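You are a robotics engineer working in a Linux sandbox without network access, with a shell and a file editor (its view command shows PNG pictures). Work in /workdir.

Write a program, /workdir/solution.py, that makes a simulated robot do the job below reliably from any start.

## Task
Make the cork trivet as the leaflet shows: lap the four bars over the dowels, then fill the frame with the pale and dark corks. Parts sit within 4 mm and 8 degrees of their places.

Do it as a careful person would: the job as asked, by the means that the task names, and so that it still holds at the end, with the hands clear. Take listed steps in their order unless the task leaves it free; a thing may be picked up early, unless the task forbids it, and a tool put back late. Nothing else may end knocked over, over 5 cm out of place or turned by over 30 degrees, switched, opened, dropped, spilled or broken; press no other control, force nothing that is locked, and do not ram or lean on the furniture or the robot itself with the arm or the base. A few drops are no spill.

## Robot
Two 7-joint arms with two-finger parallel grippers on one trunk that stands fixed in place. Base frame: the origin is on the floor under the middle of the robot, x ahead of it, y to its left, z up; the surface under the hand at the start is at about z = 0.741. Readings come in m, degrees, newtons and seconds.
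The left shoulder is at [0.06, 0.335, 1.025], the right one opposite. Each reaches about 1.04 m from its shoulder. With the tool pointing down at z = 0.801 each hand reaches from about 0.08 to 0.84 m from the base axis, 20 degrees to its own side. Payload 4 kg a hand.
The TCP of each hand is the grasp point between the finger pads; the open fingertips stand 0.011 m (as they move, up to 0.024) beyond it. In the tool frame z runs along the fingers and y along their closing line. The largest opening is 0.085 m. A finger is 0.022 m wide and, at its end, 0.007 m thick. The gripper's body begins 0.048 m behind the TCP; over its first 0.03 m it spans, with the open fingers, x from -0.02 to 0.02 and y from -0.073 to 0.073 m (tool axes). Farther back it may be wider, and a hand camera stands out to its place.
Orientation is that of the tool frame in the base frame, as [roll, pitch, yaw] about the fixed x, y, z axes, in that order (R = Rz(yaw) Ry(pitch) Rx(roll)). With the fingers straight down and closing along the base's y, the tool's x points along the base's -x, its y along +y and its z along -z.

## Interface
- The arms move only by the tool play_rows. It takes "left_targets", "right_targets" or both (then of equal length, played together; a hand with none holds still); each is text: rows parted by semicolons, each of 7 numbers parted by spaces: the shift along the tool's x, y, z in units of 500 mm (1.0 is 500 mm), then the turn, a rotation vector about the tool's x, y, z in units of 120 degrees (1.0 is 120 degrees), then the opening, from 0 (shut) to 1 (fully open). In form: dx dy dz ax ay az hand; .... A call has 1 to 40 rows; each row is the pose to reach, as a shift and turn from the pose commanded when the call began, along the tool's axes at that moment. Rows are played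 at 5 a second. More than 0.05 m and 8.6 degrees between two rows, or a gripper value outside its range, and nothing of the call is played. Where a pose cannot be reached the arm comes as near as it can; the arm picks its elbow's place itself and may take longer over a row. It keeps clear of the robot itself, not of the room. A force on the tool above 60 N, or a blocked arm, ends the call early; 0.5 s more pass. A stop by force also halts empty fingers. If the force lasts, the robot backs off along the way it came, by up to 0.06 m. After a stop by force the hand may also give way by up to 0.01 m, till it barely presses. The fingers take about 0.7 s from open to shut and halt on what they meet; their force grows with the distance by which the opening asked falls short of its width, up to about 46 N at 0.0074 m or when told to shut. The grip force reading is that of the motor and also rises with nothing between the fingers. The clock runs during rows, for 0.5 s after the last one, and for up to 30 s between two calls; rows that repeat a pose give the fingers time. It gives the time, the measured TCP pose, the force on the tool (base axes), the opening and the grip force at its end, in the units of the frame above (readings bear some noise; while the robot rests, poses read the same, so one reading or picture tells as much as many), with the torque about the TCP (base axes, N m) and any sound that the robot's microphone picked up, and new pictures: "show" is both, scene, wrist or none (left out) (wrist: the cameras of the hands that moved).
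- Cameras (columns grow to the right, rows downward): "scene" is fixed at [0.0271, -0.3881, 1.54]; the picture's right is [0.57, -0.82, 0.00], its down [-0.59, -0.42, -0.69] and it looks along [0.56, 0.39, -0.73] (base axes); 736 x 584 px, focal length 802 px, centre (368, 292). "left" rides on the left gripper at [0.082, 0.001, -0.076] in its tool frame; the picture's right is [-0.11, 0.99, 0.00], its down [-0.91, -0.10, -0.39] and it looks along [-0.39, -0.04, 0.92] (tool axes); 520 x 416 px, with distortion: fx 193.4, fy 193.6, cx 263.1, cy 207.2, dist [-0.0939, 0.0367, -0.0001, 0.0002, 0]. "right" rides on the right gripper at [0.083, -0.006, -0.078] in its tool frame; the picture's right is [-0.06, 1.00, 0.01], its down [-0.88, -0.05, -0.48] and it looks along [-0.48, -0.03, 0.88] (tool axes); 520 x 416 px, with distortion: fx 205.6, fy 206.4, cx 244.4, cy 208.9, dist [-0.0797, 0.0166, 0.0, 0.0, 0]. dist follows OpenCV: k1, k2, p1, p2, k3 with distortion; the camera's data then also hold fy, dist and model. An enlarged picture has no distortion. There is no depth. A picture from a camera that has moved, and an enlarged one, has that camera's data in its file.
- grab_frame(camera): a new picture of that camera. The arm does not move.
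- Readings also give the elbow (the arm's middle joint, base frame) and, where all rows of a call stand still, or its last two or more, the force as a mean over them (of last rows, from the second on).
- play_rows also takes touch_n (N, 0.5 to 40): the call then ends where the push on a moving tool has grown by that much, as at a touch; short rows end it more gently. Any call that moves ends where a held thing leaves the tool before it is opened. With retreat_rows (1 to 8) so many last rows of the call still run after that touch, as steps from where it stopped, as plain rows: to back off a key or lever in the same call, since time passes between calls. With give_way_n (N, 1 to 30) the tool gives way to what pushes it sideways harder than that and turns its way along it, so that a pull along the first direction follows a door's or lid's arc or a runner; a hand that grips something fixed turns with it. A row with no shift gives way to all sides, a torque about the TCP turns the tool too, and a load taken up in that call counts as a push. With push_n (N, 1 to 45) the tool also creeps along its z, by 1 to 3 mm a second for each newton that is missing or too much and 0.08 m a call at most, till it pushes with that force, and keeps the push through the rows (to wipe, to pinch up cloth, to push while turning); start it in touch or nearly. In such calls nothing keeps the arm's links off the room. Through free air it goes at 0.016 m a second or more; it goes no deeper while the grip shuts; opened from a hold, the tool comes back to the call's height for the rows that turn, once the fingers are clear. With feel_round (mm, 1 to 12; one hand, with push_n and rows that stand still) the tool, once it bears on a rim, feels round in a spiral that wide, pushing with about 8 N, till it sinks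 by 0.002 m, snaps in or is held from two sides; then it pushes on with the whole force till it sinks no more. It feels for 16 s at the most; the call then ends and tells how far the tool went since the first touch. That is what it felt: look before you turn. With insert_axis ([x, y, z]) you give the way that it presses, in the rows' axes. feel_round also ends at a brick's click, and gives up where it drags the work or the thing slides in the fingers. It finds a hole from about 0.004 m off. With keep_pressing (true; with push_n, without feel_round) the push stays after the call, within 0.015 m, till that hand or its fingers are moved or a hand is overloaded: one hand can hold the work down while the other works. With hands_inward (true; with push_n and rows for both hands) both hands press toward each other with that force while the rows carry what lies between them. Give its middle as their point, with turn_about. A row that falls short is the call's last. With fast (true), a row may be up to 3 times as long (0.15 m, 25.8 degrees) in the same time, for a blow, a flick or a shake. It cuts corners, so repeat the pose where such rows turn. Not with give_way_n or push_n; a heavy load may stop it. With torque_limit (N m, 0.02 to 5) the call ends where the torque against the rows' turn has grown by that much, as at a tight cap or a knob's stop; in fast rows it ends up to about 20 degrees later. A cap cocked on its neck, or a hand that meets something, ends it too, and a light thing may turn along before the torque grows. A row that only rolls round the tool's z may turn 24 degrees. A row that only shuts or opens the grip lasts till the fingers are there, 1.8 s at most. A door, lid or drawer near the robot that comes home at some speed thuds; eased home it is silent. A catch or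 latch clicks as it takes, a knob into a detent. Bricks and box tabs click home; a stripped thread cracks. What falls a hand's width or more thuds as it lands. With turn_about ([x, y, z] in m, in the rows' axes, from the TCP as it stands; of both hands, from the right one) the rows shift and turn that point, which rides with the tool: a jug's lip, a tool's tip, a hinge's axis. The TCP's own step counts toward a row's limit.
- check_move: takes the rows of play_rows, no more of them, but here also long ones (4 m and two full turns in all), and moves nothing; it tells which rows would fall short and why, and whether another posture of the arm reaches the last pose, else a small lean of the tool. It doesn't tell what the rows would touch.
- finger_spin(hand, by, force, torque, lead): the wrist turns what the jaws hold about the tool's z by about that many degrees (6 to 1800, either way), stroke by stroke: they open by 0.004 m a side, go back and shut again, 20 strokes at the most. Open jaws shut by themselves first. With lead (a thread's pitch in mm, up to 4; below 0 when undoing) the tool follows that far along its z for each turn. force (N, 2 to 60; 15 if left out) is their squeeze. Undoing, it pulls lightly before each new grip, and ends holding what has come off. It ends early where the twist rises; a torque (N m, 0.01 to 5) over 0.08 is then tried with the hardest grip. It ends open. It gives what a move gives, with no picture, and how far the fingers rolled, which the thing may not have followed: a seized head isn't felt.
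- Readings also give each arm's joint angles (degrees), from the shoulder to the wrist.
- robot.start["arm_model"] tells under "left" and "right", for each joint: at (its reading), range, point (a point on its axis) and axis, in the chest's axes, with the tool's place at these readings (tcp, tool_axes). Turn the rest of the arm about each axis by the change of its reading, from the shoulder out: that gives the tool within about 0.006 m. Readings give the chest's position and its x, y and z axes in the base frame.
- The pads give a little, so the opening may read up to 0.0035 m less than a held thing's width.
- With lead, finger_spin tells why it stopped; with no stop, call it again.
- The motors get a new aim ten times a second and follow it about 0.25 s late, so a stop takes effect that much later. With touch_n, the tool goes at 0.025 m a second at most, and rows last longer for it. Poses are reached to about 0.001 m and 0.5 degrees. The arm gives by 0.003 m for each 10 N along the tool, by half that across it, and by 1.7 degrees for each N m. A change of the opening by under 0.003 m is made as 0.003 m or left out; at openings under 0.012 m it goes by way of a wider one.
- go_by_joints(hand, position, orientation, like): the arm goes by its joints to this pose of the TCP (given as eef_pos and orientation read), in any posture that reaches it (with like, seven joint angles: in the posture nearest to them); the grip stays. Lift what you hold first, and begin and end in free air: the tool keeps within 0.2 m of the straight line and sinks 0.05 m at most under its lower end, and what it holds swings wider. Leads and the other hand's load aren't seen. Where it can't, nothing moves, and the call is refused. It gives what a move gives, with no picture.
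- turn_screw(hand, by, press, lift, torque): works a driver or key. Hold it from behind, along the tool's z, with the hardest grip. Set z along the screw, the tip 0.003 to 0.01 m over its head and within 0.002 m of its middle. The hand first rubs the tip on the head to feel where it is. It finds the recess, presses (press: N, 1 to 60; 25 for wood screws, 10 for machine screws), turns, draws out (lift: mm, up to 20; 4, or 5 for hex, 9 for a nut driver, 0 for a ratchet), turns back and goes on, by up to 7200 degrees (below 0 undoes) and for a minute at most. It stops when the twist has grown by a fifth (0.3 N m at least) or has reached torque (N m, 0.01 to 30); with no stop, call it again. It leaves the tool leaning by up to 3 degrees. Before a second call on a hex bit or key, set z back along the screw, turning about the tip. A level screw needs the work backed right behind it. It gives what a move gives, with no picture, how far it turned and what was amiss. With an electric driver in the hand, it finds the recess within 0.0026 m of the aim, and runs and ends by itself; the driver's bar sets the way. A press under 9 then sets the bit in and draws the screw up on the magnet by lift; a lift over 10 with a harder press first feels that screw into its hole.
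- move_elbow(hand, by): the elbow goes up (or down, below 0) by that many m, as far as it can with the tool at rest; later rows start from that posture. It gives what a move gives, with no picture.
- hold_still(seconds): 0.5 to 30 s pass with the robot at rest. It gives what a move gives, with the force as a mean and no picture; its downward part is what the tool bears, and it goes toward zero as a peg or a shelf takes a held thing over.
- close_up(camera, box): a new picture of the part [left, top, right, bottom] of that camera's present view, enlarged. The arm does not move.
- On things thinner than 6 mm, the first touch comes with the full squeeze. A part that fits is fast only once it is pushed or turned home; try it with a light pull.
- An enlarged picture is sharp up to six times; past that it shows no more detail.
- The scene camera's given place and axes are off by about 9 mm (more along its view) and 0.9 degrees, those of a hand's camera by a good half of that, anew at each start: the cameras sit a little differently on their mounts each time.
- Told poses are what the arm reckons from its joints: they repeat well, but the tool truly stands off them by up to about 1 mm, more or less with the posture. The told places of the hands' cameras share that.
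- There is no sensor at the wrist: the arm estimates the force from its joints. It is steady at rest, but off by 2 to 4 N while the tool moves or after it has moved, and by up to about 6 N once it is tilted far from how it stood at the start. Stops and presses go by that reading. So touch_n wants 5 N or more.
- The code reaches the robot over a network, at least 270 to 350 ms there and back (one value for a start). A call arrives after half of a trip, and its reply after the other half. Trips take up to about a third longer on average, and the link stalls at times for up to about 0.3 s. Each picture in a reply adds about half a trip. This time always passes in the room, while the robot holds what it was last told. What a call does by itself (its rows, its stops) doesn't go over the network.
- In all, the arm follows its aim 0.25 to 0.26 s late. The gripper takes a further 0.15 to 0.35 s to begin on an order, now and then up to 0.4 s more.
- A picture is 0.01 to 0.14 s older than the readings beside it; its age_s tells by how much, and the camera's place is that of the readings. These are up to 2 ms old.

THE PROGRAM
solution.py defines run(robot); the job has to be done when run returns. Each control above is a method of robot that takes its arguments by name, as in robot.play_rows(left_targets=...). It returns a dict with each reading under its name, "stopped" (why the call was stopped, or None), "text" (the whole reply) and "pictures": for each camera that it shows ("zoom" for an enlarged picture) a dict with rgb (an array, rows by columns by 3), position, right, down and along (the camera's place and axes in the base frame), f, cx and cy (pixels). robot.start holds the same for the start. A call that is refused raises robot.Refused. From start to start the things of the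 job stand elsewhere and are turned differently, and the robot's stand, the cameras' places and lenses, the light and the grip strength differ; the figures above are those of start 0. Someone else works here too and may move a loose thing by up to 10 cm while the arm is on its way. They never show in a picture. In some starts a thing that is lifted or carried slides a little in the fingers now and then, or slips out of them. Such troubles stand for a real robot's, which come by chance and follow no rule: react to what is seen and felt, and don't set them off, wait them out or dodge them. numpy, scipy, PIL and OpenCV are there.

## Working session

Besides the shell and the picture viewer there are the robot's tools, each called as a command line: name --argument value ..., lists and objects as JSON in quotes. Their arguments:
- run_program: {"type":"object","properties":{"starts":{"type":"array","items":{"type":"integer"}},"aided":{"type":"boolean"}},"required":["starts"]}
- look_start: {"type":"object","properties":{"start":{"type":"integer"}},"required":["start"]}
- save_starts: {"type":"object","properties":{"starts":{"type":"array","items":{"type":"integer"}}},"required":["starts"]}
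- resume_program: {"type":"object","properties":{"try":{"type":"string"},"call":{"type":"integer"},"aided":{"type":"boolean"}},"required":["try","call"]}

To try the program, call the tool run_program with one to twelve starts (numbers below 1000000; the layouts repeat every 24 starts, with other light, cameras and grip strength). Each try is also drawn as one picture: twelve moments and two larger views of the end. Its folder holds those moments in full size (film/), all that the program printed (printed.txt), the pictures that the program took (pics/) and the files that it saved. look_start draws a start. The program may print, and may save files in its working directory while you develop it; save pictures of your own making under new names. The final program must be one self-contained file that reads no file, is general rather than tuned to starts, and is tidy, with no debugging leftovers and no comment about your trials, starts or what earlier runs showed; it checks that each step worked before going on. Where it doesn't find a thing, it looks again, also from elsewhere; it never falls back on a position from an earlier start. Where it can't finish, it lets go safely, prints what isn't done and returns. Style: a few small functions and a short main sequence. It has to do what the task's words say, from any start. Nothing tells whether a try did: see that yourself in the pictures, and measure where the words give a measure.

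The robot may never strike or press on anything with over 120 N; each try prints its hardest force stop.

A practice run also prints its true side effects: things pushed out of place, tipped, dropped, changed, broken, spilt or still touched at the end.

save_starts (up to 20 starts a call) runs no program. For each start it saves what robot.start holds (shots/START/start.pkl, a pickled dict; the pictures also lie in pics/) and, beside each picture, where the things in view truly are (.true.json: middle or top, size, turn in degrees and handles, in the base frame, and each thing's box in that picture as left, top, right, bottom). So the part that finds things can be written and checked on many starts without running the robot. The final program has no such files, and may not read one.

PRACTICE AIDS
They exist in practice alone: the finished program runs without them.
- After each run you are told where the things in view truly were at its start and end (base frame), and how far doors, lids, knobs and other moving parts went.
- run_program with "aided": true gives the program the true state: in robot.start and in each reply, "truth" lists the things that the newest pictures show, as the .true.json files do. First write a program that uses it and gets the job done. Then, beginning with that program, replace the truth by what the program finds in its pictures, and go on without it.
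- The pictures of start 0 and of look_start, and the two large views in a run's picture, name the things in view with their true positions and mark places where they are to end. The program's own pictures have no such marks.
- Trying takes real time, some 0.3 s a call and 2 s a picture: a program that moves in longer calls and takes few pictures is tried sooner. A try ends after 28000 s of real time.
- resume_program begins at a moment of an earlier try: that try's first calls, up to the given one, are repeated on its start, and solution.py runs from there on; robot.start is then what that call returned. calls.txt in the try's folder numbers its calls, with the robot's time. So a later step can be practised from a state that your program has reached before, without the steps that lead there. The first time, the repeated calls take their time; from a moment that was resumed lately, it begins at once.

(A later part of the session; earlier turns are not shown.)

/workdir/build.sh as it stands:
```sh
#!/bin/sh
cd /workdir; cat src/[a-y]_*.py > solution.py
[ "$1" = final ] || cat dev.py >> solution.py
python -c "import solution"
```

```bash
cd /workdir && cat src/e_kit.py src/f_job.py
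```

```text
# ---------------------------------------------------------------- finding the base and the parts

BENCH_TOP = 0.75
BASE_LOOKOUTS = ((0.63, 0.0), (0.65, 0.12), (0.55, -0.1))
ORBIT = ((0.23, 0, 0, 0), (0.23, 0, 15, 20), (0.23, 50, 22, 0), (0.23, 95, 0, -20), (0.21, 95, 0, 15))
END_RISES = np.array([-8, -4, 4, 8]) * MM


def sight_base(view, guess, span, yaws, step):
    """The pose that a base of middle size would have in this view."""
    shape = kit_shapes(1.0)["base"]
    middles = [view.eye + (place_of(guess) - view.eye) / zoom for zoom in np.arange(0.82, 1.2, step / 0.06)]
    guesses = search([view], shape, middles, turns_about(guess, yaws), span, step)
    return best_fit([view], shape, guesses, (3, 3, 8, 0, 0, 2))[1]


def measure_base(hand):
    """Finds the base and looks at it from several sides, which also calibrates the hand's camera.
    Gives the base's pose and the kit's size."""
    for x, y in BASE_LOOKOUTS:
        area = frame((x, y, BENCH_TOP))
        hand.move(hand.vantage(place_of(area), 0.38, tilt=5))
        view = hand.look(around(area, (0.25, 0.33, 0)))
        base = sight_base(view, area, (0.2, 0.28), range(-45, 45, 3), 2 * MM)
        ray = place_of(base) - view.eye
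        base[:3, 3] = view.eye + ray * (BENCH_TOP - view.eye[2]) / ray[2]
        views = [hand.look(around(base, (0.09, 0.09, 0.01)))] + hand.look_round(base, 0.09, ORBIT)
        poses = [sight_base(view, base, 0.04, (-3, -1.5, 0, 1.5, 3), 1.2 * MM) for view in views]
        mount_error, base, size, support = calibrate(views, poses)
        if support > 0.58:
            hand.mount_error = mount_error
            return base, size
    raise Trouble("I can't find the trivet's base")


def face_of(part):
    """By how many quarter turns a bar lies rolled over."""
    return round(np.arctan2(part.pose[2, 1], part.pose[2, 2]) / (90 * DEG)) if part.kind in BARS else 0


def in_place(part, goal):
    """A cork that lies level so near its place can rest nowhere but in it."""
    near = apart(part.pose, goal) < (3.5 * MM if part.kind in BARS else 7 * MM)
    return near and abs(part.pose[:3, 0] @ goal[:3, 0]) > np.cos(7 * DEG) and face_of(part) == 0


def lengthwise(pose):
    return [pose @ frame((shift * MM, 0, 0)) for shift in (0, -6, 6)]


class Kit:
    """What is known of the trivet and its parts. Seated parts are kept by slot, in the base's frame."""

    def __init__(self, home, size):
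        self.home, self.base, self.size = home, home, size
        self.shapes, self.slots = kit_shapes(size), kit_slots(size)
        self.seated, self.loose, self.board = {}, [], None
        board = box((-0.16, -0.32, -0.1), (0.16, 0.32, -PLATE * size))
        mat = box((-0.6, -0.8, -0.1), (0.6, 0.8, -PLATE * size - 7 * MM))
        leaflet = box((0.18, -0.3, -0.1), (0.3, 0.3, 0.3))
        self.room = (board + mat + leaflet).at(home)

    def vacant(self, kind=None):
        return [i for i, slot in enumerate(self.slots) if i not in self.seated and kind in (None, slot.kind)]

    def shape_of(self, parts):
        return union(self.shapes[part.kind].at(part.pose) for part in parts)

    def trivet(self):
        """The base with its parts; the corks' edges are left out, as corks lie loosely."""
        bars, corks = (self.shape_of(p for p in self.seated.values() if p.kind in kinds) for kinds in (BARS, CORKS))
        return self.shapes["base"] + bars + Shape(corks.slabs)

    def things(self, without=None):
        return self.trivet().at(self.base) + self.shape_of(part for part in self.loose if part is not without)

    def outline(self, kind):
        return np.multiply((SIDE, BAR) if kind in BARS else (CORK_LENGTH, CORK), self.size)

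    def axis_of(self, part):
        return apply(part.pose, np.outer(np.linspace(-0.42, 0.42, 13), (self.outline(part.kind)[0], 0, 0)))

    def covered(self, part):
        """Whether another thing lies on the part."""
        top = self.axis_of(part) + UP * self.outline(part.kind)[1] / 4
        others = self.shape_of(self.seated.values()).at(self.base) + self.shape_of(p for p in self.loose if p is not part)
        return others.depth(top, top + UP, 0).any()

    def locate(self, views, others=Shape()):
        """Measures where the trivet stands now, searching for it if it has moved, and lines the views up on it."""
        shape, doubt = self.trivet(), (2.5, 2.5, 1.5, 0, 0, 1.5)
        support, pose = fit(views, shape, self.base, doubt, others)
        if support < 0.6:
            turns = turns_about(self.base, range(-42, 43, 3))
            guesses = search(views, shape, [place_of(self.base)], turns, 0.12, 2 * MM)
            support, pose = best_fit(views, shape, [pose] + guesses, doubt, others)
        if support < 0.42:
            raise Trouble("the base is not where it was")
        self.base = raised(pose, self.home[2, 3] - pose[2, 3])
        for view in views:
            view.pose = self.base @ inverse(fit([view], shape, pose, (1, 1, 0.5, 0, 0, 0.3), others)[1]) @ view.pose

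    @functools.lru_cache(8)
    def board_colour(self, view):
        points = apply(self.home, level_map(0, (0.1, 0.25), 0.01))
        bare = np.abs(apply(inverse(self.base), points)).max(-1) > 0.08
        colours = view.colours(points)[bare & view.shows(points)]
        wooden = colours[colours[:, 0] > colours[:, 2] * 1.15]
        if len(wooden) > 12:
            self.board = np.median(wooden, 0)
        if self.board is None:
            raise Trouble("I can't see the board")
        return self.board

    def likeness(self, views, kind, points):
        """How much (0 to 1) the views show this kind's colour at each point."""
        return np.mean([likeness(view.colours(points), self.board_colour(view), kind) * view.frames(points)
                        for view in views], 0)

    def plausible(self, views, part):
        """Whether the part has its kind's colour and lies where no other thing is."""
        middle = apply(part.pose, level_map(0, self.outline(part.kind) * (0.3, 0.15), 2 * MM))
        taken = self.things().holds(self.axis_of(part), 0.3 * self.outline(part.kind)[1])
        return taken.mean() < 0.45 and self.likeness(views, part.kind, middle).mean() > 0.3

    def pin(self, views, part):
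        """The best fit near a guess, which is also tried with an end raised, or a bar on its other faces.
        An empty place on the base has a cork's outline, so a cork's speckles have to agree as well."""
        def settle(guess):
            support, pose = fit(views, shape, guess, (2, 2, 2, 3 * (kind in BARS), 4, 4), things)
            if kind in CORKS:
                support *= np.interp(agreement(views, shape, pose, things), (0.2, 0.65, 1), (0.1, 0.95, 1.05))
            return Part(kind, pose, support)

        kind, shape, things = part.kind, self.shapes[part.kind], self.things()
        half = self.outline(kind)[0] / 2
        hops = [frame((rise * (kind in CORKS), 0, abs(rise)), (0, -rise / half, 0)) for rise in END_RISES]
        if kind in BARS:
            hops += [spin("x", face * 90 * DEG) for face in (1, 2, 3)] + [frame(UP * rise) for rise in END_RISES]
        for _ in range(2):
            fits = [settle(guess) for guess in lengthwise(part.pose) + [part.pose @ hop for hop in hops]]
            part = max(fits, key=lambda fitted: fitted.support + 0.03 * (fitted is fits[0]))
        return part

    def enter(self, views, guess):
        """If the views show a part near this guess well, enters it as seated or as loose."""
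        if not self.plausible(views, guess):
            return
        part = self.pin(views, guess)
        if part.support < (0.58 if part.kind in BARS else 0.42) or not self.plausible(views, part):
            return
        for index in self.vacant(part.kind):
            slot = self.slots[index]
            if in_place(part, self.base @ slot.pose):
                self.seated[index] = slot if part.kind in CORKS else Part(part.kind, inverse(self.base) @ part.pose)
                return
        if part.support > 0.5:
            self.loose.append(part)

    def find_by_colour(self, views, kind, area):
        middle = place_of(area) + UP * (self.outline(kind)[1] / 2 - PLATE * self.size)
        yaws, pitches = ((-3, 0, 3), range(-21, 22, 7)) if kind in BARS else ((-9, 0, 9), (-50, -25, 0, 25, 50, 90))
        for patch in patches(functools.partial(self.likeness, views, kind), self.outline(kind), middle, 0.17):
            if self.plausible(views, Part(kind, patch)):
                middles, turns = place_of(patch) + np.outer((-7, 0, 7), UP * MM), turns_about(patch, yaws, pitches)
                self.enter(views, Part(kind, search(views, self.shapes[kind], middles, turns, 0.012, 1.5 * MM)[0]))

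    def find_by_edges(self, views, kind):
        """For corks on the trivet, where the colours run together."""
        middles = place_of(self.base) + np.outer(range(13, 35, 7), UP * MM)
        turns = turns_about(self.base, range(0, 180, 10), (-20, 0, 20))
        for guess in search(views, self.shapes[kind], middles, turns, 0.07, 1.5 * MM, 15):
            self.enter(views, Part(kind, guess))


def look_over(hand, area, attempt):
    """Three views of an area; they differ from one attempt to the next."""
    twist = (0, 35, 70)[attempt % 3]
    return hand.look_round(area, 0.15, [(0.25, twist, tilt, sway) for tilt, sway in ((0, -20), (20, 0), (0, 20))])


def survey(kit, views, area):
    """Finds the loose parts about the area's middle."""
    for kind in BARS + CORKS:
        if kit.vacant(kind):
            kit.find_by_colour(views, kind, area)


def review(kit, views):
    """Looks at the trivet: where it stands, what has come to sit in it, and else what lies on it.
    Once it is full, every cork is checked again."""
    wanted = kit.vacant()[0]
    kind, kit.loose = kit.slots[wanted].kind, []
    kit.locate(views)
    for index in kit.vacant(kind):
        kit.enter(views, Part(kind, kit.base @ kit.slots[index].pose))
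    if wanted in kit.vacant():
        survey(kit, views, kit.base)
        if kind in CORKS:
            kit.find_by_edges(views, kind)
    if not kit.vacant():
        for index, slot in enumerate(kit.slots):
            if slot.kind in CORKS:
                del kit.seated[index]
                kit.enter(views, Part(slot.kind, kit.base @ slot.pose))


# ---------------------------------------------------------------- the job

# Where to look for parts, from the base: ahead, and toward the side on which they are likeliest.
PART_LOOKOUTS = ((0, 0.18), (0, 0), (-0.17, 0.15), (0.03, 0.28), (-0.17, -0.1), (0, -0.18))
CARRY, HOVER = 40 * MM, 23 * MM
# Aims for a bar in mm, along it and inward; its holes leave more room outward.
BAR_AIMS = ((0, -1.1), (0, -1.1), (0, 0), (0, -2.2), (1.2, -1.1), (-1.2, -1.1))
TIPPING = 52 * DEG
ATTEMPTS = 12


def take_turn(hand, hands):
    for other in hands:
        if other is not hand:
            attempted(other.park)


def check_grip(hand, kind, grip):
    if not (hand.loaded and -4.5 * MM < hand.width - grip.width < 2.5 * MM):
        raise Trouble(f"the {kind} part is not held as it should be")


def pick(kit, plan, part):
    """Looks once more from just above the part, takes it and lifts it."""
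    hand = plan.hand
    hand.opening = plan.grip.width + plan.play + 0.02
    hand.move(raised(plan.start, CARRY))
    views = [hand.look(around(part.pose, kit.outline(part.kind)[[0, 1, 1]] / 2 + 0.02))]
    support, pose = best_fit(views, kit.shapes[part.kind], lengthwise(part.pose), (2, 2, 0.5, 0, 1, 2), kit.things(part))
    if support < (0.55 if part.kind in BARS else 0.4):
        raise Trouble(f"the {part.kind} part is not where I saw it")
    tool = pose @ inverse(part.pose) @ plan.start
    hand.grip(plan.grip.width + plan.play)
    if hand.lower(tool) > 3 * MM:
        raise Trouble("the fingers met something on their way down")
    hand.grip(plan.grip.width - 8 * MM)
    check_grip(hand, part.kind, plan.grip)
    kit.loose = [other for other in kit.loose if other is not part]
    hand.move(raised(tool, CARRY), 0.015)


def release(hand, retreat=(0, 0, 0)):
    hand.grip(max(hand.width, hand.opening) + RELEASE_PLAY * hand.loaded)
    hand.move(frame(retreat) @ hand.pose, 0.006)
    hand.move(raised(hand.pose, CARRY + 0.02), 0.015)


def watch(kit, hand, kind, grip):
    """Measures the trivet and the held part in one picture; gives the grip as it now is."""
    check_grip(hand, kind, grip)
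    shape, guess = kit.shapes[kind], hand.pose @ grip.hold
    views = [hand.look(np.r_[around(kit.base, (0.08, 0.08, 0.02)), shape.at(guess).creases[:, 0]])]
    kit.locate(views, shape.at(guess))
    clamped = np.abs(grip.hold[1, :3])
    doubt = np.r_[4 - 3.3 * clamped, 0.7 + 7 * clamped * (0, 1, 1)]
    support, pose = fit(views, shape, guess, doubt)
    if support < 0.65:
        slides = itertools.product((0, -7 * MM, 7 * MM), (0, -5 * MM, 5 * MM), (0, -8 * DEG, 8 * DEG))
        guesses = [hand.pose @ frame(place_of(grip.hold) + (x, 0, z), (0, turn, 0)) @ frame(turn=turn_of(grip.hold))
                   for x, z, turn in slides]
        support, pose = best_fit(views, shape, guesses, doubt)
    if support < 0.4:
        raise Trouble(f"I can't make out the {kind} part in the fingers")
    return grip._replace(hold=inverse(hand.pose) @ pose)


def aim(kit, hand, slot, grip):
    goal = Part(slot.kind, kit.base @ slot.pose)
    tool = approach(hand, goal, grip, kit.room + kit.things(), setting_down(slot.kind, 2 * MM))[1]
    if tool is None:
        raise Trouble(f"the {slot.kind} part lies badly in the fingers")
    return tool


def insert(kit, plan):
    """Lines the held part up over the next slot, lowers it, and lets go once it is down."""
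    hand, grip, slot = plan.hand, plan.grip, kit.slots[kit.vacant()[0]]
    for along, inward in BAR_AIMS if slot.kind in BARS else [(0, 0)] * 2:
        target = Part(slot.kind, slot.pose @ frame((along * MM, inward * MM, 0)))
        for height in (CARRY, HOVER):
            hand.move(raised(aim(kit, hand, target, grip), height), 0.03)
            grip = watch(kit, hand, slot.kind, grip)
        tool = aim(kit, hand, target, grip)
        if slot.kind in CORKS:
            down = hand.lower(tool) < 2.5 * MM
        else:
            hand.lower(raised(tool, -2.5 * MM), 2 * MM)
            grip = watch(kit, hand, slot.kind, grip)
            down = in_place(Part(slot.kind, hand.pose @ grip.hold), kit.base @ slot.pose)
        if down:
            return release(hand)
        hand.move(raised(hand.pose, HOVER), 0.01)
    raise Trouble(f"the {slot.kind} part won't go into its place")


def lay_down(hand, tool):
    hand.move(raised(hand.pose, max(0, tool[2, 3] + CARRY - hand.pose[2, 3])), 0.015)
    hand.move(raised(tool, CARRY), 0.03)
    hand.lower(tool)


def set_aside(kit, plan):
    lay_down(plan.hand, plan.end)
    release(plan.hand)


def tip_over(kit, plan):
    """Sets the held bar on its edge, leaning so far toward the robot that it falls on its next face."""
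    middle, (ahead, left) = place_of(plan.end @ plan.grip.hold), kit.base[:3, :2].T
    lay_down(plan.hand, frame(middle, -TIPPING * left) @ frame(-middle) @ plan.end)
    release(plan.hand, -0.025 * ahead)


def options(kit, hands, part, attempt):
    """The ways to go on with a part, as (cost, plan, part, action): into the next slot, or else to the
    free strip in front of the trivet, to turn it over or to take it anew. Later attempts vary the grip."""
    obstacles = kit.room + kit.things(part)
    choice = [grip._replace(cost=grip.cost + random.uniform(0, attempt ** 2 / 2)) for grip in grips(part.kind, kit.size)]
    level = Part(part.kind, part.pose @ spin("x", -face_of(part) * 90 * DEG))
    aside = kit.base @ frame((-0.098, 0, kit.outline(part.kind)[1] / 2 - PLATE * kit.size), UP * 90 * DEG)
    x, y, _ = place_of(inverse(kit.home) @ part.pose)
    cost = 20 * (abs(x) > 0.14 or abs(y) > 0.27) + 60 * max(0, 0.65 - part.support)
    best = (choice, kit.base @ kit.slots[kit.vacant()[0]].pose, insert)
    if face_of(part):
        best = ([grip_on(part.kind, kit.size, 0, 4)], aside, tip_over)
    elif abs(part.pose[2, 0]) > np.sin(60 * DEG):
        leaning = aside @ frame(UP * 13 * MM, (0, 45 * DEG, 0))
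        best = ([grip_on(part.kind, kit.size, 0, 0, pitch=90)], leaning, set_aside)
    for detour, (some, goal, action) in enumerate((best, (choice, aside, set_aside))):
        plan = plan_transfer(hands, some, level, goal, obstacles)
        if plan.hand:
            return [(cost + plan.cost + 10 * detour, plan, part, action)]
    return []


def choose(kit, hands, attempt):
    """Looks about till it sees a part for the next slot that a hand can take; gives the best option."""
    kind = kit.slots[kit.vacant()[0]].kind
    side = 1 if kind in BARS else -1
    hands = hands[::side if attempt % 4 < 3 else -side]
    in_the_way = box((-0.13, -0.085, -0.1), (0.085, 0.085, 0.1)).at(kit.base)
    parts = [part for part in kit.loose if in_the_way.holds(kit.axis_of(part)).any()]
    for lookout in (None, *PART_LOOKOUTS):
        if lookout:
            take_turn(hands[0], hands)
            area = kit.home @ frame((lookout[0], side * lookout[1], 0))
            parts = kit.loose = []
            survey(kit, look_over(hands[0], area, attempt), area)
        if not kit.vacant(kind):
            raise Trouble(f"the {kind} part is in its place after all")
        found = [option for part in parts if part.kind == kind and not kit.covered(part)
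                 for option in options(kit, hands, part, attempt)]
        if found:
            return min(found, key=first)[1:]
    raise Trouble(f"I see no {kind} part that I can take")


def move_part(kit, hands, attempt):
    """Brings one part a step nearer to its place. After a mishap it puts the part back and lets go."""
    plan, part, action = choose(kit, hands, attempt)
    take_turn(plan.hand, hands)
    try:
        pick(kit, plan, part)
        action(kit, plan)
    except Trouble:
        try:
            if plan.hand.loaded:
                lay_down(plan.hand, plan.start)
        finally:
            release(plan.hand)
        raise


def set_up(hands):
    measures = []
    take_turn(None, hands)
    for hand in hands[::-1]:
        take_turn(hand, hands)
        measures.append(measure_base(hand))
    bases, sizes = zip(*measures)
    return Kit(raised(bases[0], (bases[1] - bases[0])[2, 3] / 2), np.mean(sizes))


def assemble(kit, hands):
    fewest, attempt = len(kit.slots), 0
    while kit.vacant() and attempt < ATTEMPTS:
        if attempt > 1:
            take_turn(None, hands)
        attempted(move_part, kit, hands, attempt)
        if kit.vacant():
            nearest = min(hands, key=lambda hand: apart(hand.pose, kit.base))
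            attempted(lambda: review(kit, look_over(nearest, kit.base, attempt)))
        attempt = 0 if len(kit.vacant()) < fewest else attempt + 1
        fewest = min(fewest, len(kit.vacant()))
    return [kit.slots[index].kind for index in kit.vacant()]


def run(robot):
    hands = [Hand(robot, "left"), Hand(robot, "right")]
    kit = attempted(set_up, hands) or attempted(set_up, hands)
    missing = assemble(kit, hands) if kit else BARS + CORKS
    take_turn(None, hands)
    print(f"Not done: these parts are not in place: {', '.join(missing)}." if missing else "The trivet is complete.")
```

```bash
cd /workdir && ./build.sh && cat dev.py && cat dg.sh && cat mk_drop.sh && cat exp_drop.py && ls runs | tail -30 && cat runs/020_start99/printed.txt | head -60
```

```text
# ---- development recorder
import pickle as _pk, sys as _sys, time as _time, traceback as _tb
_run, _LOG, _TXT = run, [], []
def _say(*a): _TXT.append('%3d ' % len(_LOG) + ' '.join(str(x) for x in a))
class _Rec:
    def __init__(s, robot): s._r, s.start, s.Refused = robot, robot.start, robot.Refused
    def __getattr__(s, name):
        def call(**k):
            r = getattr(s._r, name)(**k)
            c = dict(r); c['pictures'] = {n: dict(p, rgb=None) for n, p in (r.get('pictures') or {}).items()}
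            _LOG.append((name, k, c))
            if r.get('stopped'): _say('   stopped', r['stopped'][:90])
            return r
        return call
def _wrap(owner, name, show):
    get = owner.get if isinstance(owner, dict) else lambda n: getattr(owner, n)
    f = get(name)
    if f is None: return
    def g(*a, **k):
        r = f(*a, **k)
        t = show(r, *a, **k)
        if t is not None: _say(name, '<' + _sys._getframe(1).f_code.co_name + '>', t)
        return r
    owner.__setitem__(name, g) if isinstance(owner, dict) else setattr(owner, name, g)
def _p(T): return str(np.round(np.r_[place_of(T) * 1e3, turn_of(T) / DEG], 1) + 0)
_G = globals()
np.set_printoptions(suppress=True, linewidth=200)
def _fit(r, v, s, g, *a, **k):
    if _sys._getframe(2).f_code.co_name not in ('<listcomp>', 'best_fit', 'pin', 'settle'): return '%.2f d%s' % (r[0], _p(inverse(g[0] if isinstance(g, list) else g) @ r[1]))
_wrap(_G, 'fit', _fit); _wrap(_G, 'best_fit', _fit)
_wrap(_G, 'calibrate', lambda r, *a: 'mount %s base %s L %.1f sup %.2f' % (_p(r[0]), _p(r[1]), r[2] * 133, r[3]))
_wrap(_G, 'choose', lambda r, *a: '%s %s %s cost %.1f grip %.1f at %s att %s end %s' % (r[1].kind, r[2].__name__, r[0].hand.name, r[0].cost, r[0].grip.cost, _p(r[1].pose), np.round(r[0].hand.attitude(r[0].start) / DEG) + 0, np.round(r[0].hand.attitude(r[0].end) / DEG) + 0))
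_wrap(Kit, 'pin', lambda r, k, v, p: '%s %.2f %s' % (p.kind, r.support, _p(inverse(k.base) @ r.pose)))
_wrap(_G, 'survey', lambda r, k, *a: ' '.join(p.kind for p in k.loose))
_wrap(_G, 'review', lambda r, k, *a: 'vacant %s loose %s cpu %.0f' % (k.vacant(), [p.kind for p in k.loose], _time.process_time()))
_wrap(Hand, 'lower', lambda r, h, g, *a: 'short %.1f err %s F %s' % (r * 1e3, np.round((place_of(h.pose) - place_of(g)) * 1e3, 1), h.reading[h.name + '_wrist_force']))
_wrap(Hand, 'grip', lambda r, h, o: 'ask %.1f got %.1f' % (o * 1e3, h.width * 1e3))
def print(*a):
    _say('PRINT', *a); _sys.stdout.write('%d %s\n' % (len(_LOG), ' '.join(str(x) for x in a)[:150]))
def run(robot):
    try: _run(_Rec(robot))
    except Exception: _say(_tb.format_exc()); raise
    finally:
        _pk.dump((robot.start, _LOG), open('rec.pkl', 'wb')); open('dbg.txt', 'w').write('\n'.join(_TXT) + '\n')
#!/bin/sh
awk -v a=$2 -v b=$3 '$1>=a && $1<=b' /workdir/runs/$1*/dbg.txt | grep -v "${4:-zzzz}" | sed 's/  */ /g' | cut -c1-150
#!/bin/sh
cd /workdir; ./build.sh; echo "SEED, RATE = $1, $2" >> solution.py; cat exp_drop.py >> solution.py; python -c "import solution"


# ---- forced drops
_play, _pick, _ST = Hand.play, pick, dict(done=set(), at=None, rng=None)
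def pick(kit, plan, part):
    if _ST['rng'] is None: _ST['rng'] = np.random.default_rng(int(plan.hand.lens['rgb'].sum()) + SEED)
    rng, index = _ST['rng'], kit.vacant()[0]
    _ST['at'] = None
    if index not in _ST['done'] and rng.random() < RATE:
        _ST['at'] = rng.choice(4, p=(0.1, 0.5, 0.25, 0.15)); _ST['index'] = index; _ST['phase'] = _ST['at']
    _ST['done'].add(index)
    _pick(kit, plan, part)
def _dropping(hand, poses, **options):
    if _ST['at'] is None or not hand.loaded or apart(poses[-1], hand.pose) < 0.005 or hand.reading[hand.name + '_grip_force'] < 15:
        return _play(hand, poses, **options)
    _ST['at'] -= 1
    if _ST['at'] >= 0: return _play(hand, poses, **options)
    _ST['at'] = None
    k = int(_ST['rng'].integers(max(1, len(poses) - (6 if options else 3))))
    _say('DROP slot', _ST['index'], 'phase', _ST['phase'], 'row', k, 'of', len(poses))
    back, rows = inverse(hand.pose), []
    for i, pose in enumerate(poses[:k + 3]):
        row = [*place_of(back @ pose) / 0.5, *turn_of(back @ pose) / (120 * DEG), (hand.opening if i < k else hand.width + 0.005) / OPEN]
        rows.append(" ".join(f"{value:.6f}" for value in row))
    hand.reading = hand.robot.play_rows(**{hand.name + "_targets": "; ".join(rows + rows[-1:] * 2)})
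    hand.grip(hand.opening)
    return "forced slip"
Hand.play = _dropping
014_start55
014_start75
015_start54
015_start75
016_start56
016_start57
016_start58
016_start59
016_start72
016_start73
017_start1042
017_start59
017_start74
017_start76
017_start77
017_start78
018_start74
018_start76
018_start79
018_start80
018_start81
018_start83
019_start81
019_start83
020_start101
020_start103
020_start106
020_start96
020_start97
020_start99
49 the right arm forced slip
93 the left arm forced slip
114 the left arm stopped in row 5 (left hand): the held thing left the tool; the commanded pose is now the measured one
165 the left arm forced slip
214 the left arm forced slip
265 the right arm forced slip
379 the pale part is not where I saw it
422 I see no pale part that I can take
465 I see no pale part that I can take
509 I see no pale part that I can take
547 the pale part is not where I saw it
590 I see no pale part that I can take
627 the pale part is not where I saw it
670 I see no pale part that I can take
713 I see no pale part that I can take
750 the pale part is not where I saw it
786 the pale part is not where I saw it
812 the fingers met something on their way down
820 Not done: these parts are not in place: pale, dark, dark, dark, dark.
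```

```bash
cd /workdir; cat ev.py; cat show.py; cat t_one.py; cat t_opt.py
```

```text
from lib import *
import sys,re
def parts_of(T): return [t for t in T if t['name'].endswith(('frame bar',' cork'))]
for d in sorted(glob.glob(f'/workdir/runs/{sys.argv[1]}*')):
    _,start,log=load(d);txt=open(d+'/dbg.txt').read();o=''
    TT=[c['truth'] for _,_,c in log if c.get('truth') and any(t['name']=='trivet base' for t in c['truth'])]
    if TT:
        T=TT[-1];B=[t for t in T if t['name']=='trivet base'][0];size=B['size'][0]/SIDE
        base=frame((*B['centre'][:2],B['foot_top_z'][0]+PLATE*size),UP*((B['yaw']+45)%90-45)*DEG);E=[]
        for s in kit_slots(size):
            g=base@s.pose;c=[(length(t['centre']-place_of(g))*1e3,abs((t['yaw']-yaw_of(g)/DEG+90)%180-90)) for t in parts_of(T) if t['name'].startswith(s.kind)]
            E.append(min(c) if c else (999,0))
        E=np.array(E);ok=(E[:,0]<4)&(E[:,1]<8);o='in place %d/12 max %.1f mm %.0f deg'%(ok.sum(),E[ok,0].max(initial=0),E[ok,1].max(initial=0))
    print(d.split('/')[-1],len(log),'calls',o,'cal',re.findall(r'L (\S+) sup (\S+)',txt),'reviews',txt.count('review <'),'cpu',re.findall(r'cpu (\d+)',txt)[-1:])
    for l in txt.split('\n'):
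        if ('PRINT' in l and 'is complete' not in l) or 'Error' in l or 'DROP' in l or ('   stopped' in l and 'as much as was asked' not in l and 'left the tool' not in l): print('   ',l[:100])
from lib import *
import sys
ims=[]
for a in sys.argv[1:]:
    r,ns=a.split(':');d,_,log=load(r)
    for n in ns.split(','):
        im=picture(d,log,int(n))['rgb'][...,::-1].copy();cv2.putText(im,f'{r[-2:]}:{n}',(4,18),0,.6,(0,0,0),2);ims.append(im)
mont(ims,min(4,len(ims)),'tmp/m1.png',0.7 if len(ims)>3 else 0.92)
from bench import *
import sys
_pin=Kit.pin
def pin(kit,V,part):
    r=_pin(kit,V,part);q=inverse(kit.base)@r.pose;g=inverse(kit.base)@part.pose
    if np.abs(place_of(q)).max()<.12: print('  ',part.kind,'%.2f'%r.support,(place_of(q)*1e3).round(1),Rotation.from_matrix(q[:3,:3]).as_euler('xyz',degrees=True).round(),'from',(place_of(g)*1e3).round(), 'agr %.2f'%agreement(V,kit.shapes[part.kind],r.pose,kit.things()))
    return r
Kit.pin=pin;ims=[]
for a in sys.argv[1:]:
    c=[c for c in cases(a.split(':')[0].replace('/','_start')) if c['name']==a][0]
    print(a,c['state'],[(p['kind'],p['p'].round().tolist(),round(p['yaw']),round(p['h'])) for p in c['parts'] if not p.get('seated') and np.abs(p['p']).max()<120])
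    kit,V=setup(c);review(kit,V);print('  ->',kit.vacant(),[p.kind for p in kit.loose])
    for v in V:
        im=draw(v,[(kit.shapes[p.kind],p.pose) for p in kit.loose],2);u=(v.project(place_of(kit.base))*2).astype(int);ims.append(cv2.getRectSubPix(im,(500,460),tuple(map(float,u))))
mont(ims,3,'tmp/m1.png',1)
from bench import *
import sys
for a in sys.argv[1:]:
    c=[c for c in cases(a.split(':')[0].replace('/','_start')) if c['name']==a][0]
    kit,V=setup(c);review(kit,V)
    class r: start=load(c['d'])[1]
    H=[Hand(r,'right'),Hand(r,'left')]
    for p in kit.loose:
        if p.kind==kit.slots[kit.vacant()[0]].kind:
            t=time.time()
            for cost,pl,_,act in options(kit,H,p,0): print(a,p.kind,act.__name__,pl.hand.name,'%.1f'%cost,pl.grip.cost,pl.play,pl.hand.attitude(pl.start)/DEG,pl.hand.attitude(pl.end)/DEG,place_of(inverse(kit.base)@pl.end@pl.grip.hold)*1e3,'%.1fs'%(time.time()-t))
```

run_program --starts '[82,98,100,102,104,105]'

```text
start 82: the program ran to its end; ended at 732 s after 347 calls; force stops 0; side effects: none; picture: runs/021_start82/film.png
truly, at the start (base frame, m): trivet base middle [0.611, -0.007, 0.752], turned -82.0 degrees; teal frame bar middle [0.502, 0.147, 0.749], turned -82.0 degrees; teal frame bar middle [0.616, 0.163, 0.749], turned -82.0 degrees; red frame bar middle [0.559, 0.155, 0.749], turned -82.0 degrees; red frame bar middle [0.673, 0.171, 0.749], turned -82.0 degrees; pale cork middle [0.542, -0.137, 0.752], turned -82.0 degrees; pale cork middle [0.668, -0.202, 0.752], turned -82.0 degrees; dark cork middle [0.611, -0.222, 0.752], turned -87.0 degrees; dark cork middle [0.599, -0.129, 0.752], turned -82.0 degrees; pale cork middle [0.725, -0.194, 0.752], turned -82.0 degrees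; pale cork middle [0.553, -0.218, 0.752], turned 98.0 degrees; dark cork middle [0.713, -0.113, 0.752], turned -82.0 degrees; dark cork middle [0.656, -0.121, 0.752], turned -83.0 degrees; towel middle [0.681, -0.4, 0.761], its own corners [[0.553, -0.406, 0.74], [0.658, -0.441, 0.74], [0.803, -0.353, 0.736], [0.74, -0.424, 0.767]], 19% lying open; steel tray middle [0.65, -0.423, 0.745], turned -90.0 degrees; project board middle [0.611, -0.007, 0.739], turned -82.0 degrees
truly, at the end (base frame, m): trivet base middle [0.611, -0.008, 0.752], turned -82.0 degrees; teal frame bar middle [0.671, 0.001, 0.755], turned -82.0 degrees; teal frame bar middle [0.551, -0.017, 0.755], turned -82.0 degrees; red frame bar middle [0.602, 0.052, 0.755], turned -171.0 degrees; red frame bar middle [0.62, -0.068, 0.755], turned -172.0 degrees; pale cork middle [0.655, -0.028, 0.758], turned -82.0 degrees; pale cork middle [0.568, 0.013, 0.758], turned -82.0 degrees; dark cork middle [0.585, -0.025, 0.758], turned -172.0 degrees; dark cork middle [0.635, 0.009, 0.758], turned -172.0 degrees; pale cork middle [0.595, 0.016, 0.758], turned -82.0 degrees; pale cork middle [0.627, -0.032, 0.758], turned 98.0 degrees; dark cork middle [0.591, -0.052, 0.758], turned -172.0 degrees; dark cork middle [0.632, 0.036, 0.758], turned -171.0 degrees; paint caddy middle [0.539, 0.42, 0.747], turned -94.0 degrees; purple poster colour jar middle [0.64, 0.389, 0.758], turned -95.0 degrees; green poster colour jar middle [0.647, 0.329, 0.758], turned -81.0 degrees
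347 The trivet is complete.

start 98: the program ran to its end; ended at 731 s after 347 calls; force stops 0; side effects: none; picture: runs/021_start98/film.png
truly, at the start (base frame, m): trivet base middle [0.629, 0.05, 0.749], turned -89.0 degrees; teal frame bar middle [0.534, 0.232, 0.746], turned -89.0 degrees; teal frame bar middle [0.656, 0.234, 0.746], turned -89.0 degrees; red frame bar middle [0.595, 0.233, 0.746], turned -89.0 degrees; red frame bar middle [0.713, 0.216, 0.746], turned -87.0 degrees; pale cork middle [0.541, -0.083, 0.749], turned 91.0 degrees; pale cork middle [0.723, -0.079, 0.749], turned -90.0 degrees; dark cork middle [0.604, -0.171, 0.749], turned -89.0 degrees; dark cork middle [0.726, -0.168, 0.749], turned -89.0 degrees; pale cork middle [0.665, -0.169, 0.749], turned 91.0 degrees; pale cork middle [0.663, -0.08, 0.749], turned -89.0 degrees; dark cork middle [0.602, -0.081, 0.749], turned 91.0 degrees; dark cork middle [0.543, -0.172, 0.749], turned 91.0 degrees; project board middle [0.629, 0.05, 0.736], turned -89.0 degrees; green poster colour jar middle [0.66, 0.385, 0.756], turned -104.0 degrees
truly, at the end (base frame, m): trivet base middle [0.63, 0.05, 0.749], turned -89.0 degrees; teal frame bar middle [0.693, 0.052, 0.752], turned -88.0 degrees; teal frame bar middle [0.568, 0.049, 0.752], turned -89.0 degrees; red frame bar middle [0.629, 0.112, 0.752], turned -178.0 degrees; red frame bar middle [0.633, -0.012, 0.752], turned -178.0 degrees; pale cork middle [0.617, 0.077, 0.755], turned 91.0 degrees; pale cork middle [0.644, 0.024, 0.755], turned -88.0 degrees; dark cork middle [0.603, 0.036, 0.755], turned -179.0 degrees; dark cork middle [0.656, 0.091, 0.755], turned -178.0 degrees; pale cork middle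 [0.673, 0.024, 0.755], turned 92.0 degrees; pale cork middle [0.589, 0.076, 0.755], turned -89.0 degrees; dark cork middle [0.657, 0.065, 0.755], turned 1.0 degrees; dark cork middle [0.604, 0.007, 0.755], turned 2.0 degrees; paint caddy middle [0.537, 0.522, 0.745], turned -84.0 degrees; green poster colour jar middle [0.66, 0.385, 0.756], turned -104.0 degrees; purple poster colour jar middle [0.652, 0.457, 0.756], turned -112.0 degrees
347 The trivet is complete.

start 100: the program ran to its end; ended at 747 s after 347 calls; force stops 0; side effects: none; picture: runs/021_start100/film.png
truly, at the start (base frame, m): trivet base middle [0.599, 0.078, 0.753], turned -87.0 degrees; teal frame bar middle [0.51, 0.265, 0.75], turned -108.0 degrees; teal frame bar middle [0.564, 0.277, 0.75], turned 92.0 degrees; red frame bar middle [0.604, 0.271, 0.75], turned -99.0 degrees; red frame bar middle [0.656, 0.271, 0.75], turned 79.0 degrees; pale cork middle [0.517, -0.061, 0.753], turned -87.0 degrees; pale cork middle [0.582, -0.139, 0.753], turned 87.0 degrees; dark cork middle [0.693, -0.052, 0.753], turned -87.0 degrees; dark cork middle [0.639, -0.147, 0.753], turned -87.0 degrees; pale cork middle [0.635, -0.055, 0.753], turned -87.0 degrees; pale cork middle [0.698, -0.144, 0.753], turned -87.0 degrees; dark cork middle [0.576, -0.058, 0.753], turned -87.0 degrees; dark cork middle [0.522, -0.153, 0.753], turned -87.0 degrees; project board middle [0.599, 0.078, 0.741], turned -87.0 degrees; towel middle [0.691, -0.338, 0.762], its own corners [[0.564, -0.358, 0.742], [0.675, -0.38, 0.742], [0.798, -0.274, 0.75], [0.756, -0.355, 0.769]], 21% lying open; steel tray middle [0.665, -0.367, 0.747], turned -86.0 degrees
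truly, at the end (base frame, m): trivet base middle [0.6, 0.078, 0.753], turned -87.0 degrees; teal frame bar middle [0.544, 0.074, 0.756], turned -87.0 degrees; teal frame bar middle [0.656, 0.081, 0.756], turned 93.0 degrees; red frame bar middle [0.597, 0.134, 0.756], turned -177.0 degrees; red frame bar middle [0.603, 0.022, 0.756], turned 3.0 degrees; pale cork middle [0.561, 0.101, 0.759], turned -87.0 degrees; pale cork middle [0.613, 0.055, 0.759], turned 93.0 degrees; dark cork middle [0.624, 0.091, 0.759], turned -177.0 degrees; dark cork middle [0.576, 0.064, 0.759], turned -177.0 degrees; pale cork middle [0.587, 0.101, 0.759], turned -87.0 degrees; pale cork middle [0.639, 0.055, 0.759], turned -87.0 degrees; dark cork middle [0.623, 0.115, 0.759], turned -177.0 degrees; dark cork middle [0.577, 0.039, 0.759], turned -177.0 degrees; paint caddy middle [0.51, 0.51, 0.75], turned -86.0 degrees; green poster colour jar middle [0.616, 0.431, 0.76], turned -89.0 degrees; black poster colour jar middle [0.592, 0.535, 0.76], turned -61.0 degrees
347 The trivet is complete.

start 102: the program ran to its end; ended at 796 s after 364 calls; force stops 0; side effects: none; picture: runs/021_start102/film.png
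truly, at the start (base frame, m): trivet base middle [0.586, 0.082, 0.754], turned -97.0 degrees; teal frame bar middle [0.504, 0.288, 0.75], turned 90.0 degrees; teal frame bar middle [0.645, 0.269, 0.75], turned -105.0 degrees; red frame bar middle [0.564, 0.268, 0.75], turned 78.0 degrees; red frame bar middle [0.707, 0.23, 0.75], turned -80.0 degrees; pale cork middle [0.477, -0.033, 0.754], turned -97.0 degrees; pale cork middle [0.528, -0.127, 0.754], turned -97.0 degrees; dark cork middle [0.661, -0.056, 0.754], turned -97.0 degrees; dark cork middle [0.59, -0.135, 0.754], turned 79.0 degrees; pale cork middle [0.6, -0.048, 0.754], turned -97.0 degrees; pale cork middle [0.651, -0.142, 0.754], turned -97.0 degrees; dark cork middle [0.538, -0.041, 0.754], turned -97.0 degrees; dark cork middle [0.467, -0.12, 0.754], turned -97.0 degrees; project board middle [0.586, 0.082, 0.74], turned -97.0 degrees
truly, at the end (base frame, m): trivet base middle [0.586, 0.083, 0.754], turned -97.0 degrees; teal frame bar middle [0.648, 0.075, 0.757], turned 83.0 degrees; teal frame bar middle [0.524, 0.09, 0.757], turned -97.0 degrees; red frame bar middle [0.578, 0.02, 0.757], turned -7.0 degrees; red frame bar middle [0.594, 0.145, 0.757], turned 173.0 degrees; pale cork middle [0.576, 0.112, 0.76], turned -97.0 degrees; pale cork middle [0.625, 0.05, 0.76], turned -97.0 degrees; dark cork middle [0.614, 0.093, 0.76], turned 172.0 degrees; dark cork middle [0.553, 0.044, 0.76], turned -7.0 degrees; pale cork middle [0.547, 0.115, 0.76], turned -97.0 degrees; pale cork middle [0.597, 0.054, 0.76], turned -97.0 degrees; dark cork middle [0.556, 0.072, 0.76], turned 173.0 degrees; dark cork middle [0.618, 0.12, 0.76], turned 173.0 degrees; paint caddy middle [0.465, 0.537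, 0.748], turned -46.0 degrees; green poster colour jar middle [0.635, 0.396, 0.758], turned -111.0 degrees; towel middle [0.66, -0.349, 0.763], its own corners [[0.532, -0.358, 0.741], [0.637, -0.396, 0.741], [0.768, -0.297, 0.741], [0.704, -0.375, 0.793]], 18% lying open
279 the dark part is not where I saw it
364 The trivet is complete.

start 104: the program ran to its end; ended at 722 s after 347 calls; force stops 0; side effects: none; picture: runs/021_start104/film.png
truly, at the start (base frame, m): trivet base middle [0.609, 0.053, 0.756], turned -96.0 degrees; teal frame bar middle [0.536, 0.25, 0.753], turned 69.0 degrees; teal frame bar middle [0.648, 0.239, 0.753], turned -94.0 degrees; red frame bar middle [0.596, 0.239, 0.753], turned -97.0 degrees; red frame bar middle [0.723, 0.197, 0.753], turned -83.0 degrees; pale cork middle [0.499, -0.059, 0.756], turned -96.0 degrees; pale cork middle [0.554, -0.148, 0.756], turned -96.0 degrees; dark cork middle [0.691, -0.079, 0.756], turned -96.0 degrees; dark cork middle [0.619, -0.155, 0.756], turned -96.0 degrees; pale cork middle [0.627, -0.072, 0.756], turned -96.0 degrees; pale cork middle [0.683, -0.161, 0.756], turned -96.0 degrees; dark cork middle [0.563, -0.065, 0.756], turned -96.0 degrees; dark cork middle [0.49, -0.141, 0.756], turned -96.0 degrees; green poster colour jar middle [0.659, 0.38, 0.763], turned -74.0 degrees; project board middle [0.609, 0.053, 0.743], turned -96.0 degrees; paint caddy middle [0.532, 0.492, 0.752], turned -86.0 degrees
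truly, at the end (base frame, m): trivet base middle [0.61, 0.052, 0.756], turned -95.0 degrees; teal frame bar middle [0.552, 0.057, 0.759], turned 85.0 degrees; teal frame bar middle [0.668, 0.046, 0.759], turned -95.0 degrees; red frame bar middle [0.616, 0.11, 0.759], turned 175.0 degrees; red frame bar middle [0.605, -0.006, 0.759], turned 175.0 degrees; pale cork middle [0.6, 0.078, 0.761], turned -95.0 degrees; pale cork middle [0.647, 0.022, 0.762], turned -95.0 degrees; dark cork middle [0.581, 0.015, 0.761], turned 175.0 degrees; dark cork middle [0.639, 0.089, 0.762], turned 174.0 degrees; pale cork middle [0.573, 0.08, 0.761], turned -95.0 degrees; pale cork middle [0.621, 0.025, 0.761], turned -95.0 degrees; dark cork middle [0.584, 0.041, 0.761], turned 175.0 degrees; dark cork middle [0.637, 0.063, 0.761], turned 175.0 degrees; paint caddy middle [0.532, 0.492, 0.752], turned -86.0 degrees; black poster colour jar middle [0.634, 0.475, 0.763], turned -79.0 degrees; green poster colour jar middle [0.659, 0.38, 0.763], turned -74.0 degrees
347 The trivet is complete.

start 105: the program ran to its end; ended at 723 s after 347 calls; force stops 0; side effects: none; picture: runs/021_start105/film.png
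truly, at the start (base frame, m): trivet base middle [0.62, -0.028, 0.75], turned -86.0 degrees; teal frame bar middle [0.5, 0.15, 0.747], turned -83.0 degrees; teal frame bar middle [0.639, 0.131, 0.747], turned -103.0 degrees; red frame bar middle [0.588, 0.135, 0.747], turned 78.0 degrees; red frame bar middle [0.703, 0.132, 0.747], turned 88.0 degrees; pale cork middle [0.542, -0.157, 0.75], turned -86.0 degrees; pale cork middle [0.664, -0.231, 0.75], turned -86.0 degrees; dark cork middle [0.715, -0.133, 0.75], turned -84.0 degrees; dark cork middle [0.606, -0.236, 0.75], turned -86.0 degrees; pale cork middle [0.657, -0.148, 0.75], turned -86.0 degrees; pale cork middle [0.723, -0.227, 0.75], turned -87.0 degrees; dark cork middle [0.6, -0.152, 0.75], turned -86.0 degrees; dark cork middle [0.549, -0.24, 0.75], turned -87.0 degrees; towel middle [0.62, -0.462, 0.759], its own corners [[0.5, -0.461, 0.739], [0.592, -0.511, 0.739], [0.748, -0.426, 0.764], [0.637, -0.497, 0.78]], 19% lying open; steel tray middle [0.593, -0.487, 0.744], turned -96.0 degrees; project board middle [0.62, -0.028, 0.738], turned -86.0 degrees
truly, at the end (base frame, m): trivet base middle [0.62, -0.028, 0.75], turned -86.0 degrees; teal frame bar middle [0.676, -0.024, 0.753], turned -86.0 degrees; teal frame bar middle [0.564, -0.032, 0.753], turned -86.0 degrees; red frame bar middle [0.616, 0.028, 0.753], turned 4.0 degrees; red frame bar middle [0.624, -0.083, 0.753], turned 5.0 degrees; pale cork middle [0.633, -0.051, 0.756], turned -86.0 degrees; pale cork middle [0.606, -0.004, 0.756], turned -85.0 degrees; dark cork middle [0.641, 0.012, 0.756], turned -176.0 degrees; dark cork middle [0.596, -0.043, 0.756], turned -176.0 degrees; pale cork middle [0.66, -0.049, 0.756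], turned -86.0 degrees; pale cork middle [0.581, -0.006, 0.756], turned -86.0 degrees; dark cork middle [0.643, -0.013, 0.756], turned -176.0 degrees; dark cork middle [0.598, -0.067, 0.756], turned -175.0 degrees; paint caddy middle [0.546, 0.418, 0.746], turned -111.0 degrees; towel middle [0.62, -0.462, 0.759], its own corners [[0.5, -0.461, 0.739], [0.592, -0.511, 0.739], [0.748, -0.426, 0.764], [0.637, -0.497, 0.78]], 19% lying open; steel tray middle [0.593, -0.487, 0.744], turned -96.0 degrees
347 The trivet is complete.
```

```bash
cd /workdir && ls runs/020_start99 runs/020_start99/film; ./dg.sh 020_start99 255 385 'pin \|fit <' 
```

```text
runs/020_start99:
calls.txt
dbg.txt
film
film.png
pics
printed.txt
rec.pkl
solution.py

runs/020_start99/film:
00_0s.png
01_54s.png
02_119s.png
03_240s.png
04_425s.png
05_610s.png
06_1061s.png
07_1428s.png
08_1798s.png
09_2246s.png
10_2657s.png
11_3163s.png
257 grip <pick> ask 60.0 got 60.0
258 lower <pick> short -0.7 err [-0.8 -0. -0.7] F [0.8, 2.1, -1.6]
259 grip <pick> ask 40.0 got 48.1
260 DROP slot 4 phase 1 row 0 of 7
262 grip <_dropping> ask 40.0 got 40.0
263 grip <release> ask 40.0 got 40.0
265 PRINT the right arm forced slip
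271 survey <review> pale pale pale dark
271 review <<lambda>> vacant [4, 5, 6, 7, 8, 9, 10, 11] loose ['pale', 'pale', 'pale', 'dark'] cpu 281
277 survey <choose> pale pale pale pale dark dark dark dark
277 choose <move_part> pale insert right cost 1.9 grip 0.0 at [ 669.8 -185.8 765.6 -0.5 0.7 71.3] att [-1. 0. 19.] end [-2. -8. 18.]
280 grip <pick> ask 60.0 got 60.5
281 lower <pick> short -0.7 err [ 0.2 -0.6 -0.7] F [1.1, 1.6, -1.4]
282 grip <pick> ask 40.0 got 48.1
288 lower <insert> short 0.1 err [-0.3 0.4 0.1] F [1.5, 2.1, -0.3]
289 grip <release> ask 53.1 got 53.1
297 review <<lambda>> vacant [5, 6, 7, 8, 9, 10, 11] loose [] cpu 331
303 survey <choose> pale pale pale dark dark dark dark
303 choose <move_part> pale insert right cost 1.4 grip 0.0 at [ 697. -102.6 766.1 1. -1.3 72. ] att [ 1. 0. 18.] end [ 0. 0. 18.]
306 grip <pick> ask 60.0 got 60.0
307 lower <pick> short -0.8 err [-0.3 0.1 -0.8] F [-0.2, 1.9, -0.6]
308 grip <pick> ask 40.0 got 48.1
314 lower <insert> short -1.1 err [ 0.2 -0.7 -1.1] F [1.2, 0.9, -1.3]
315 grip <release> ask 53.1 got 53.1
323 review <<lambda>> vacant [6, 7, 8, 9, 10, 11] loose [] cpu 362
329 survey <choose> pale pale dark dark dark dark
329 choose <move_part> pale insert right cost 1.5 grip 0.0 at [ 753.7 -121.2 766.1 0.7 -1.1 72. ] att [-1. -8. 18.] end [ 0. 0. 18.]
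332 grip <pick> ask 60.0 got 60.0
333 lower <pick> short -1.2 err [ 0.1 0.4 -1.2] F [2.5, 2.6, -2.6]
334 grip <pick> ask 40.0 got 48.1
340 lower <insert> short 0.5 err [ 0.1 -0.4 0.5] F [0.0, 1.9, -0.4]
341 grip <release> ask 53.1 got 53.1
349 review <<lambda>> vacant [7, 8, 9, 10, 11] loose [] cpu 392
355 survey <choose> pale dark dark dark dark
361 survey <choose> pale dark
367 survey <choose> pale dark dark dark
373 survey <choose> pale dark dark dark
373 choose <move_part> pale insert right cost 13.7 grip 6.0 at [ 774.4 -404. 763. 46. -9.3 150.7] att [ -1. -2. 203.] end [ 33. 5. 112.]
377 grip <release> ask 55.2 got 55.2
379 PRINT the pale part is not where I saw it
```

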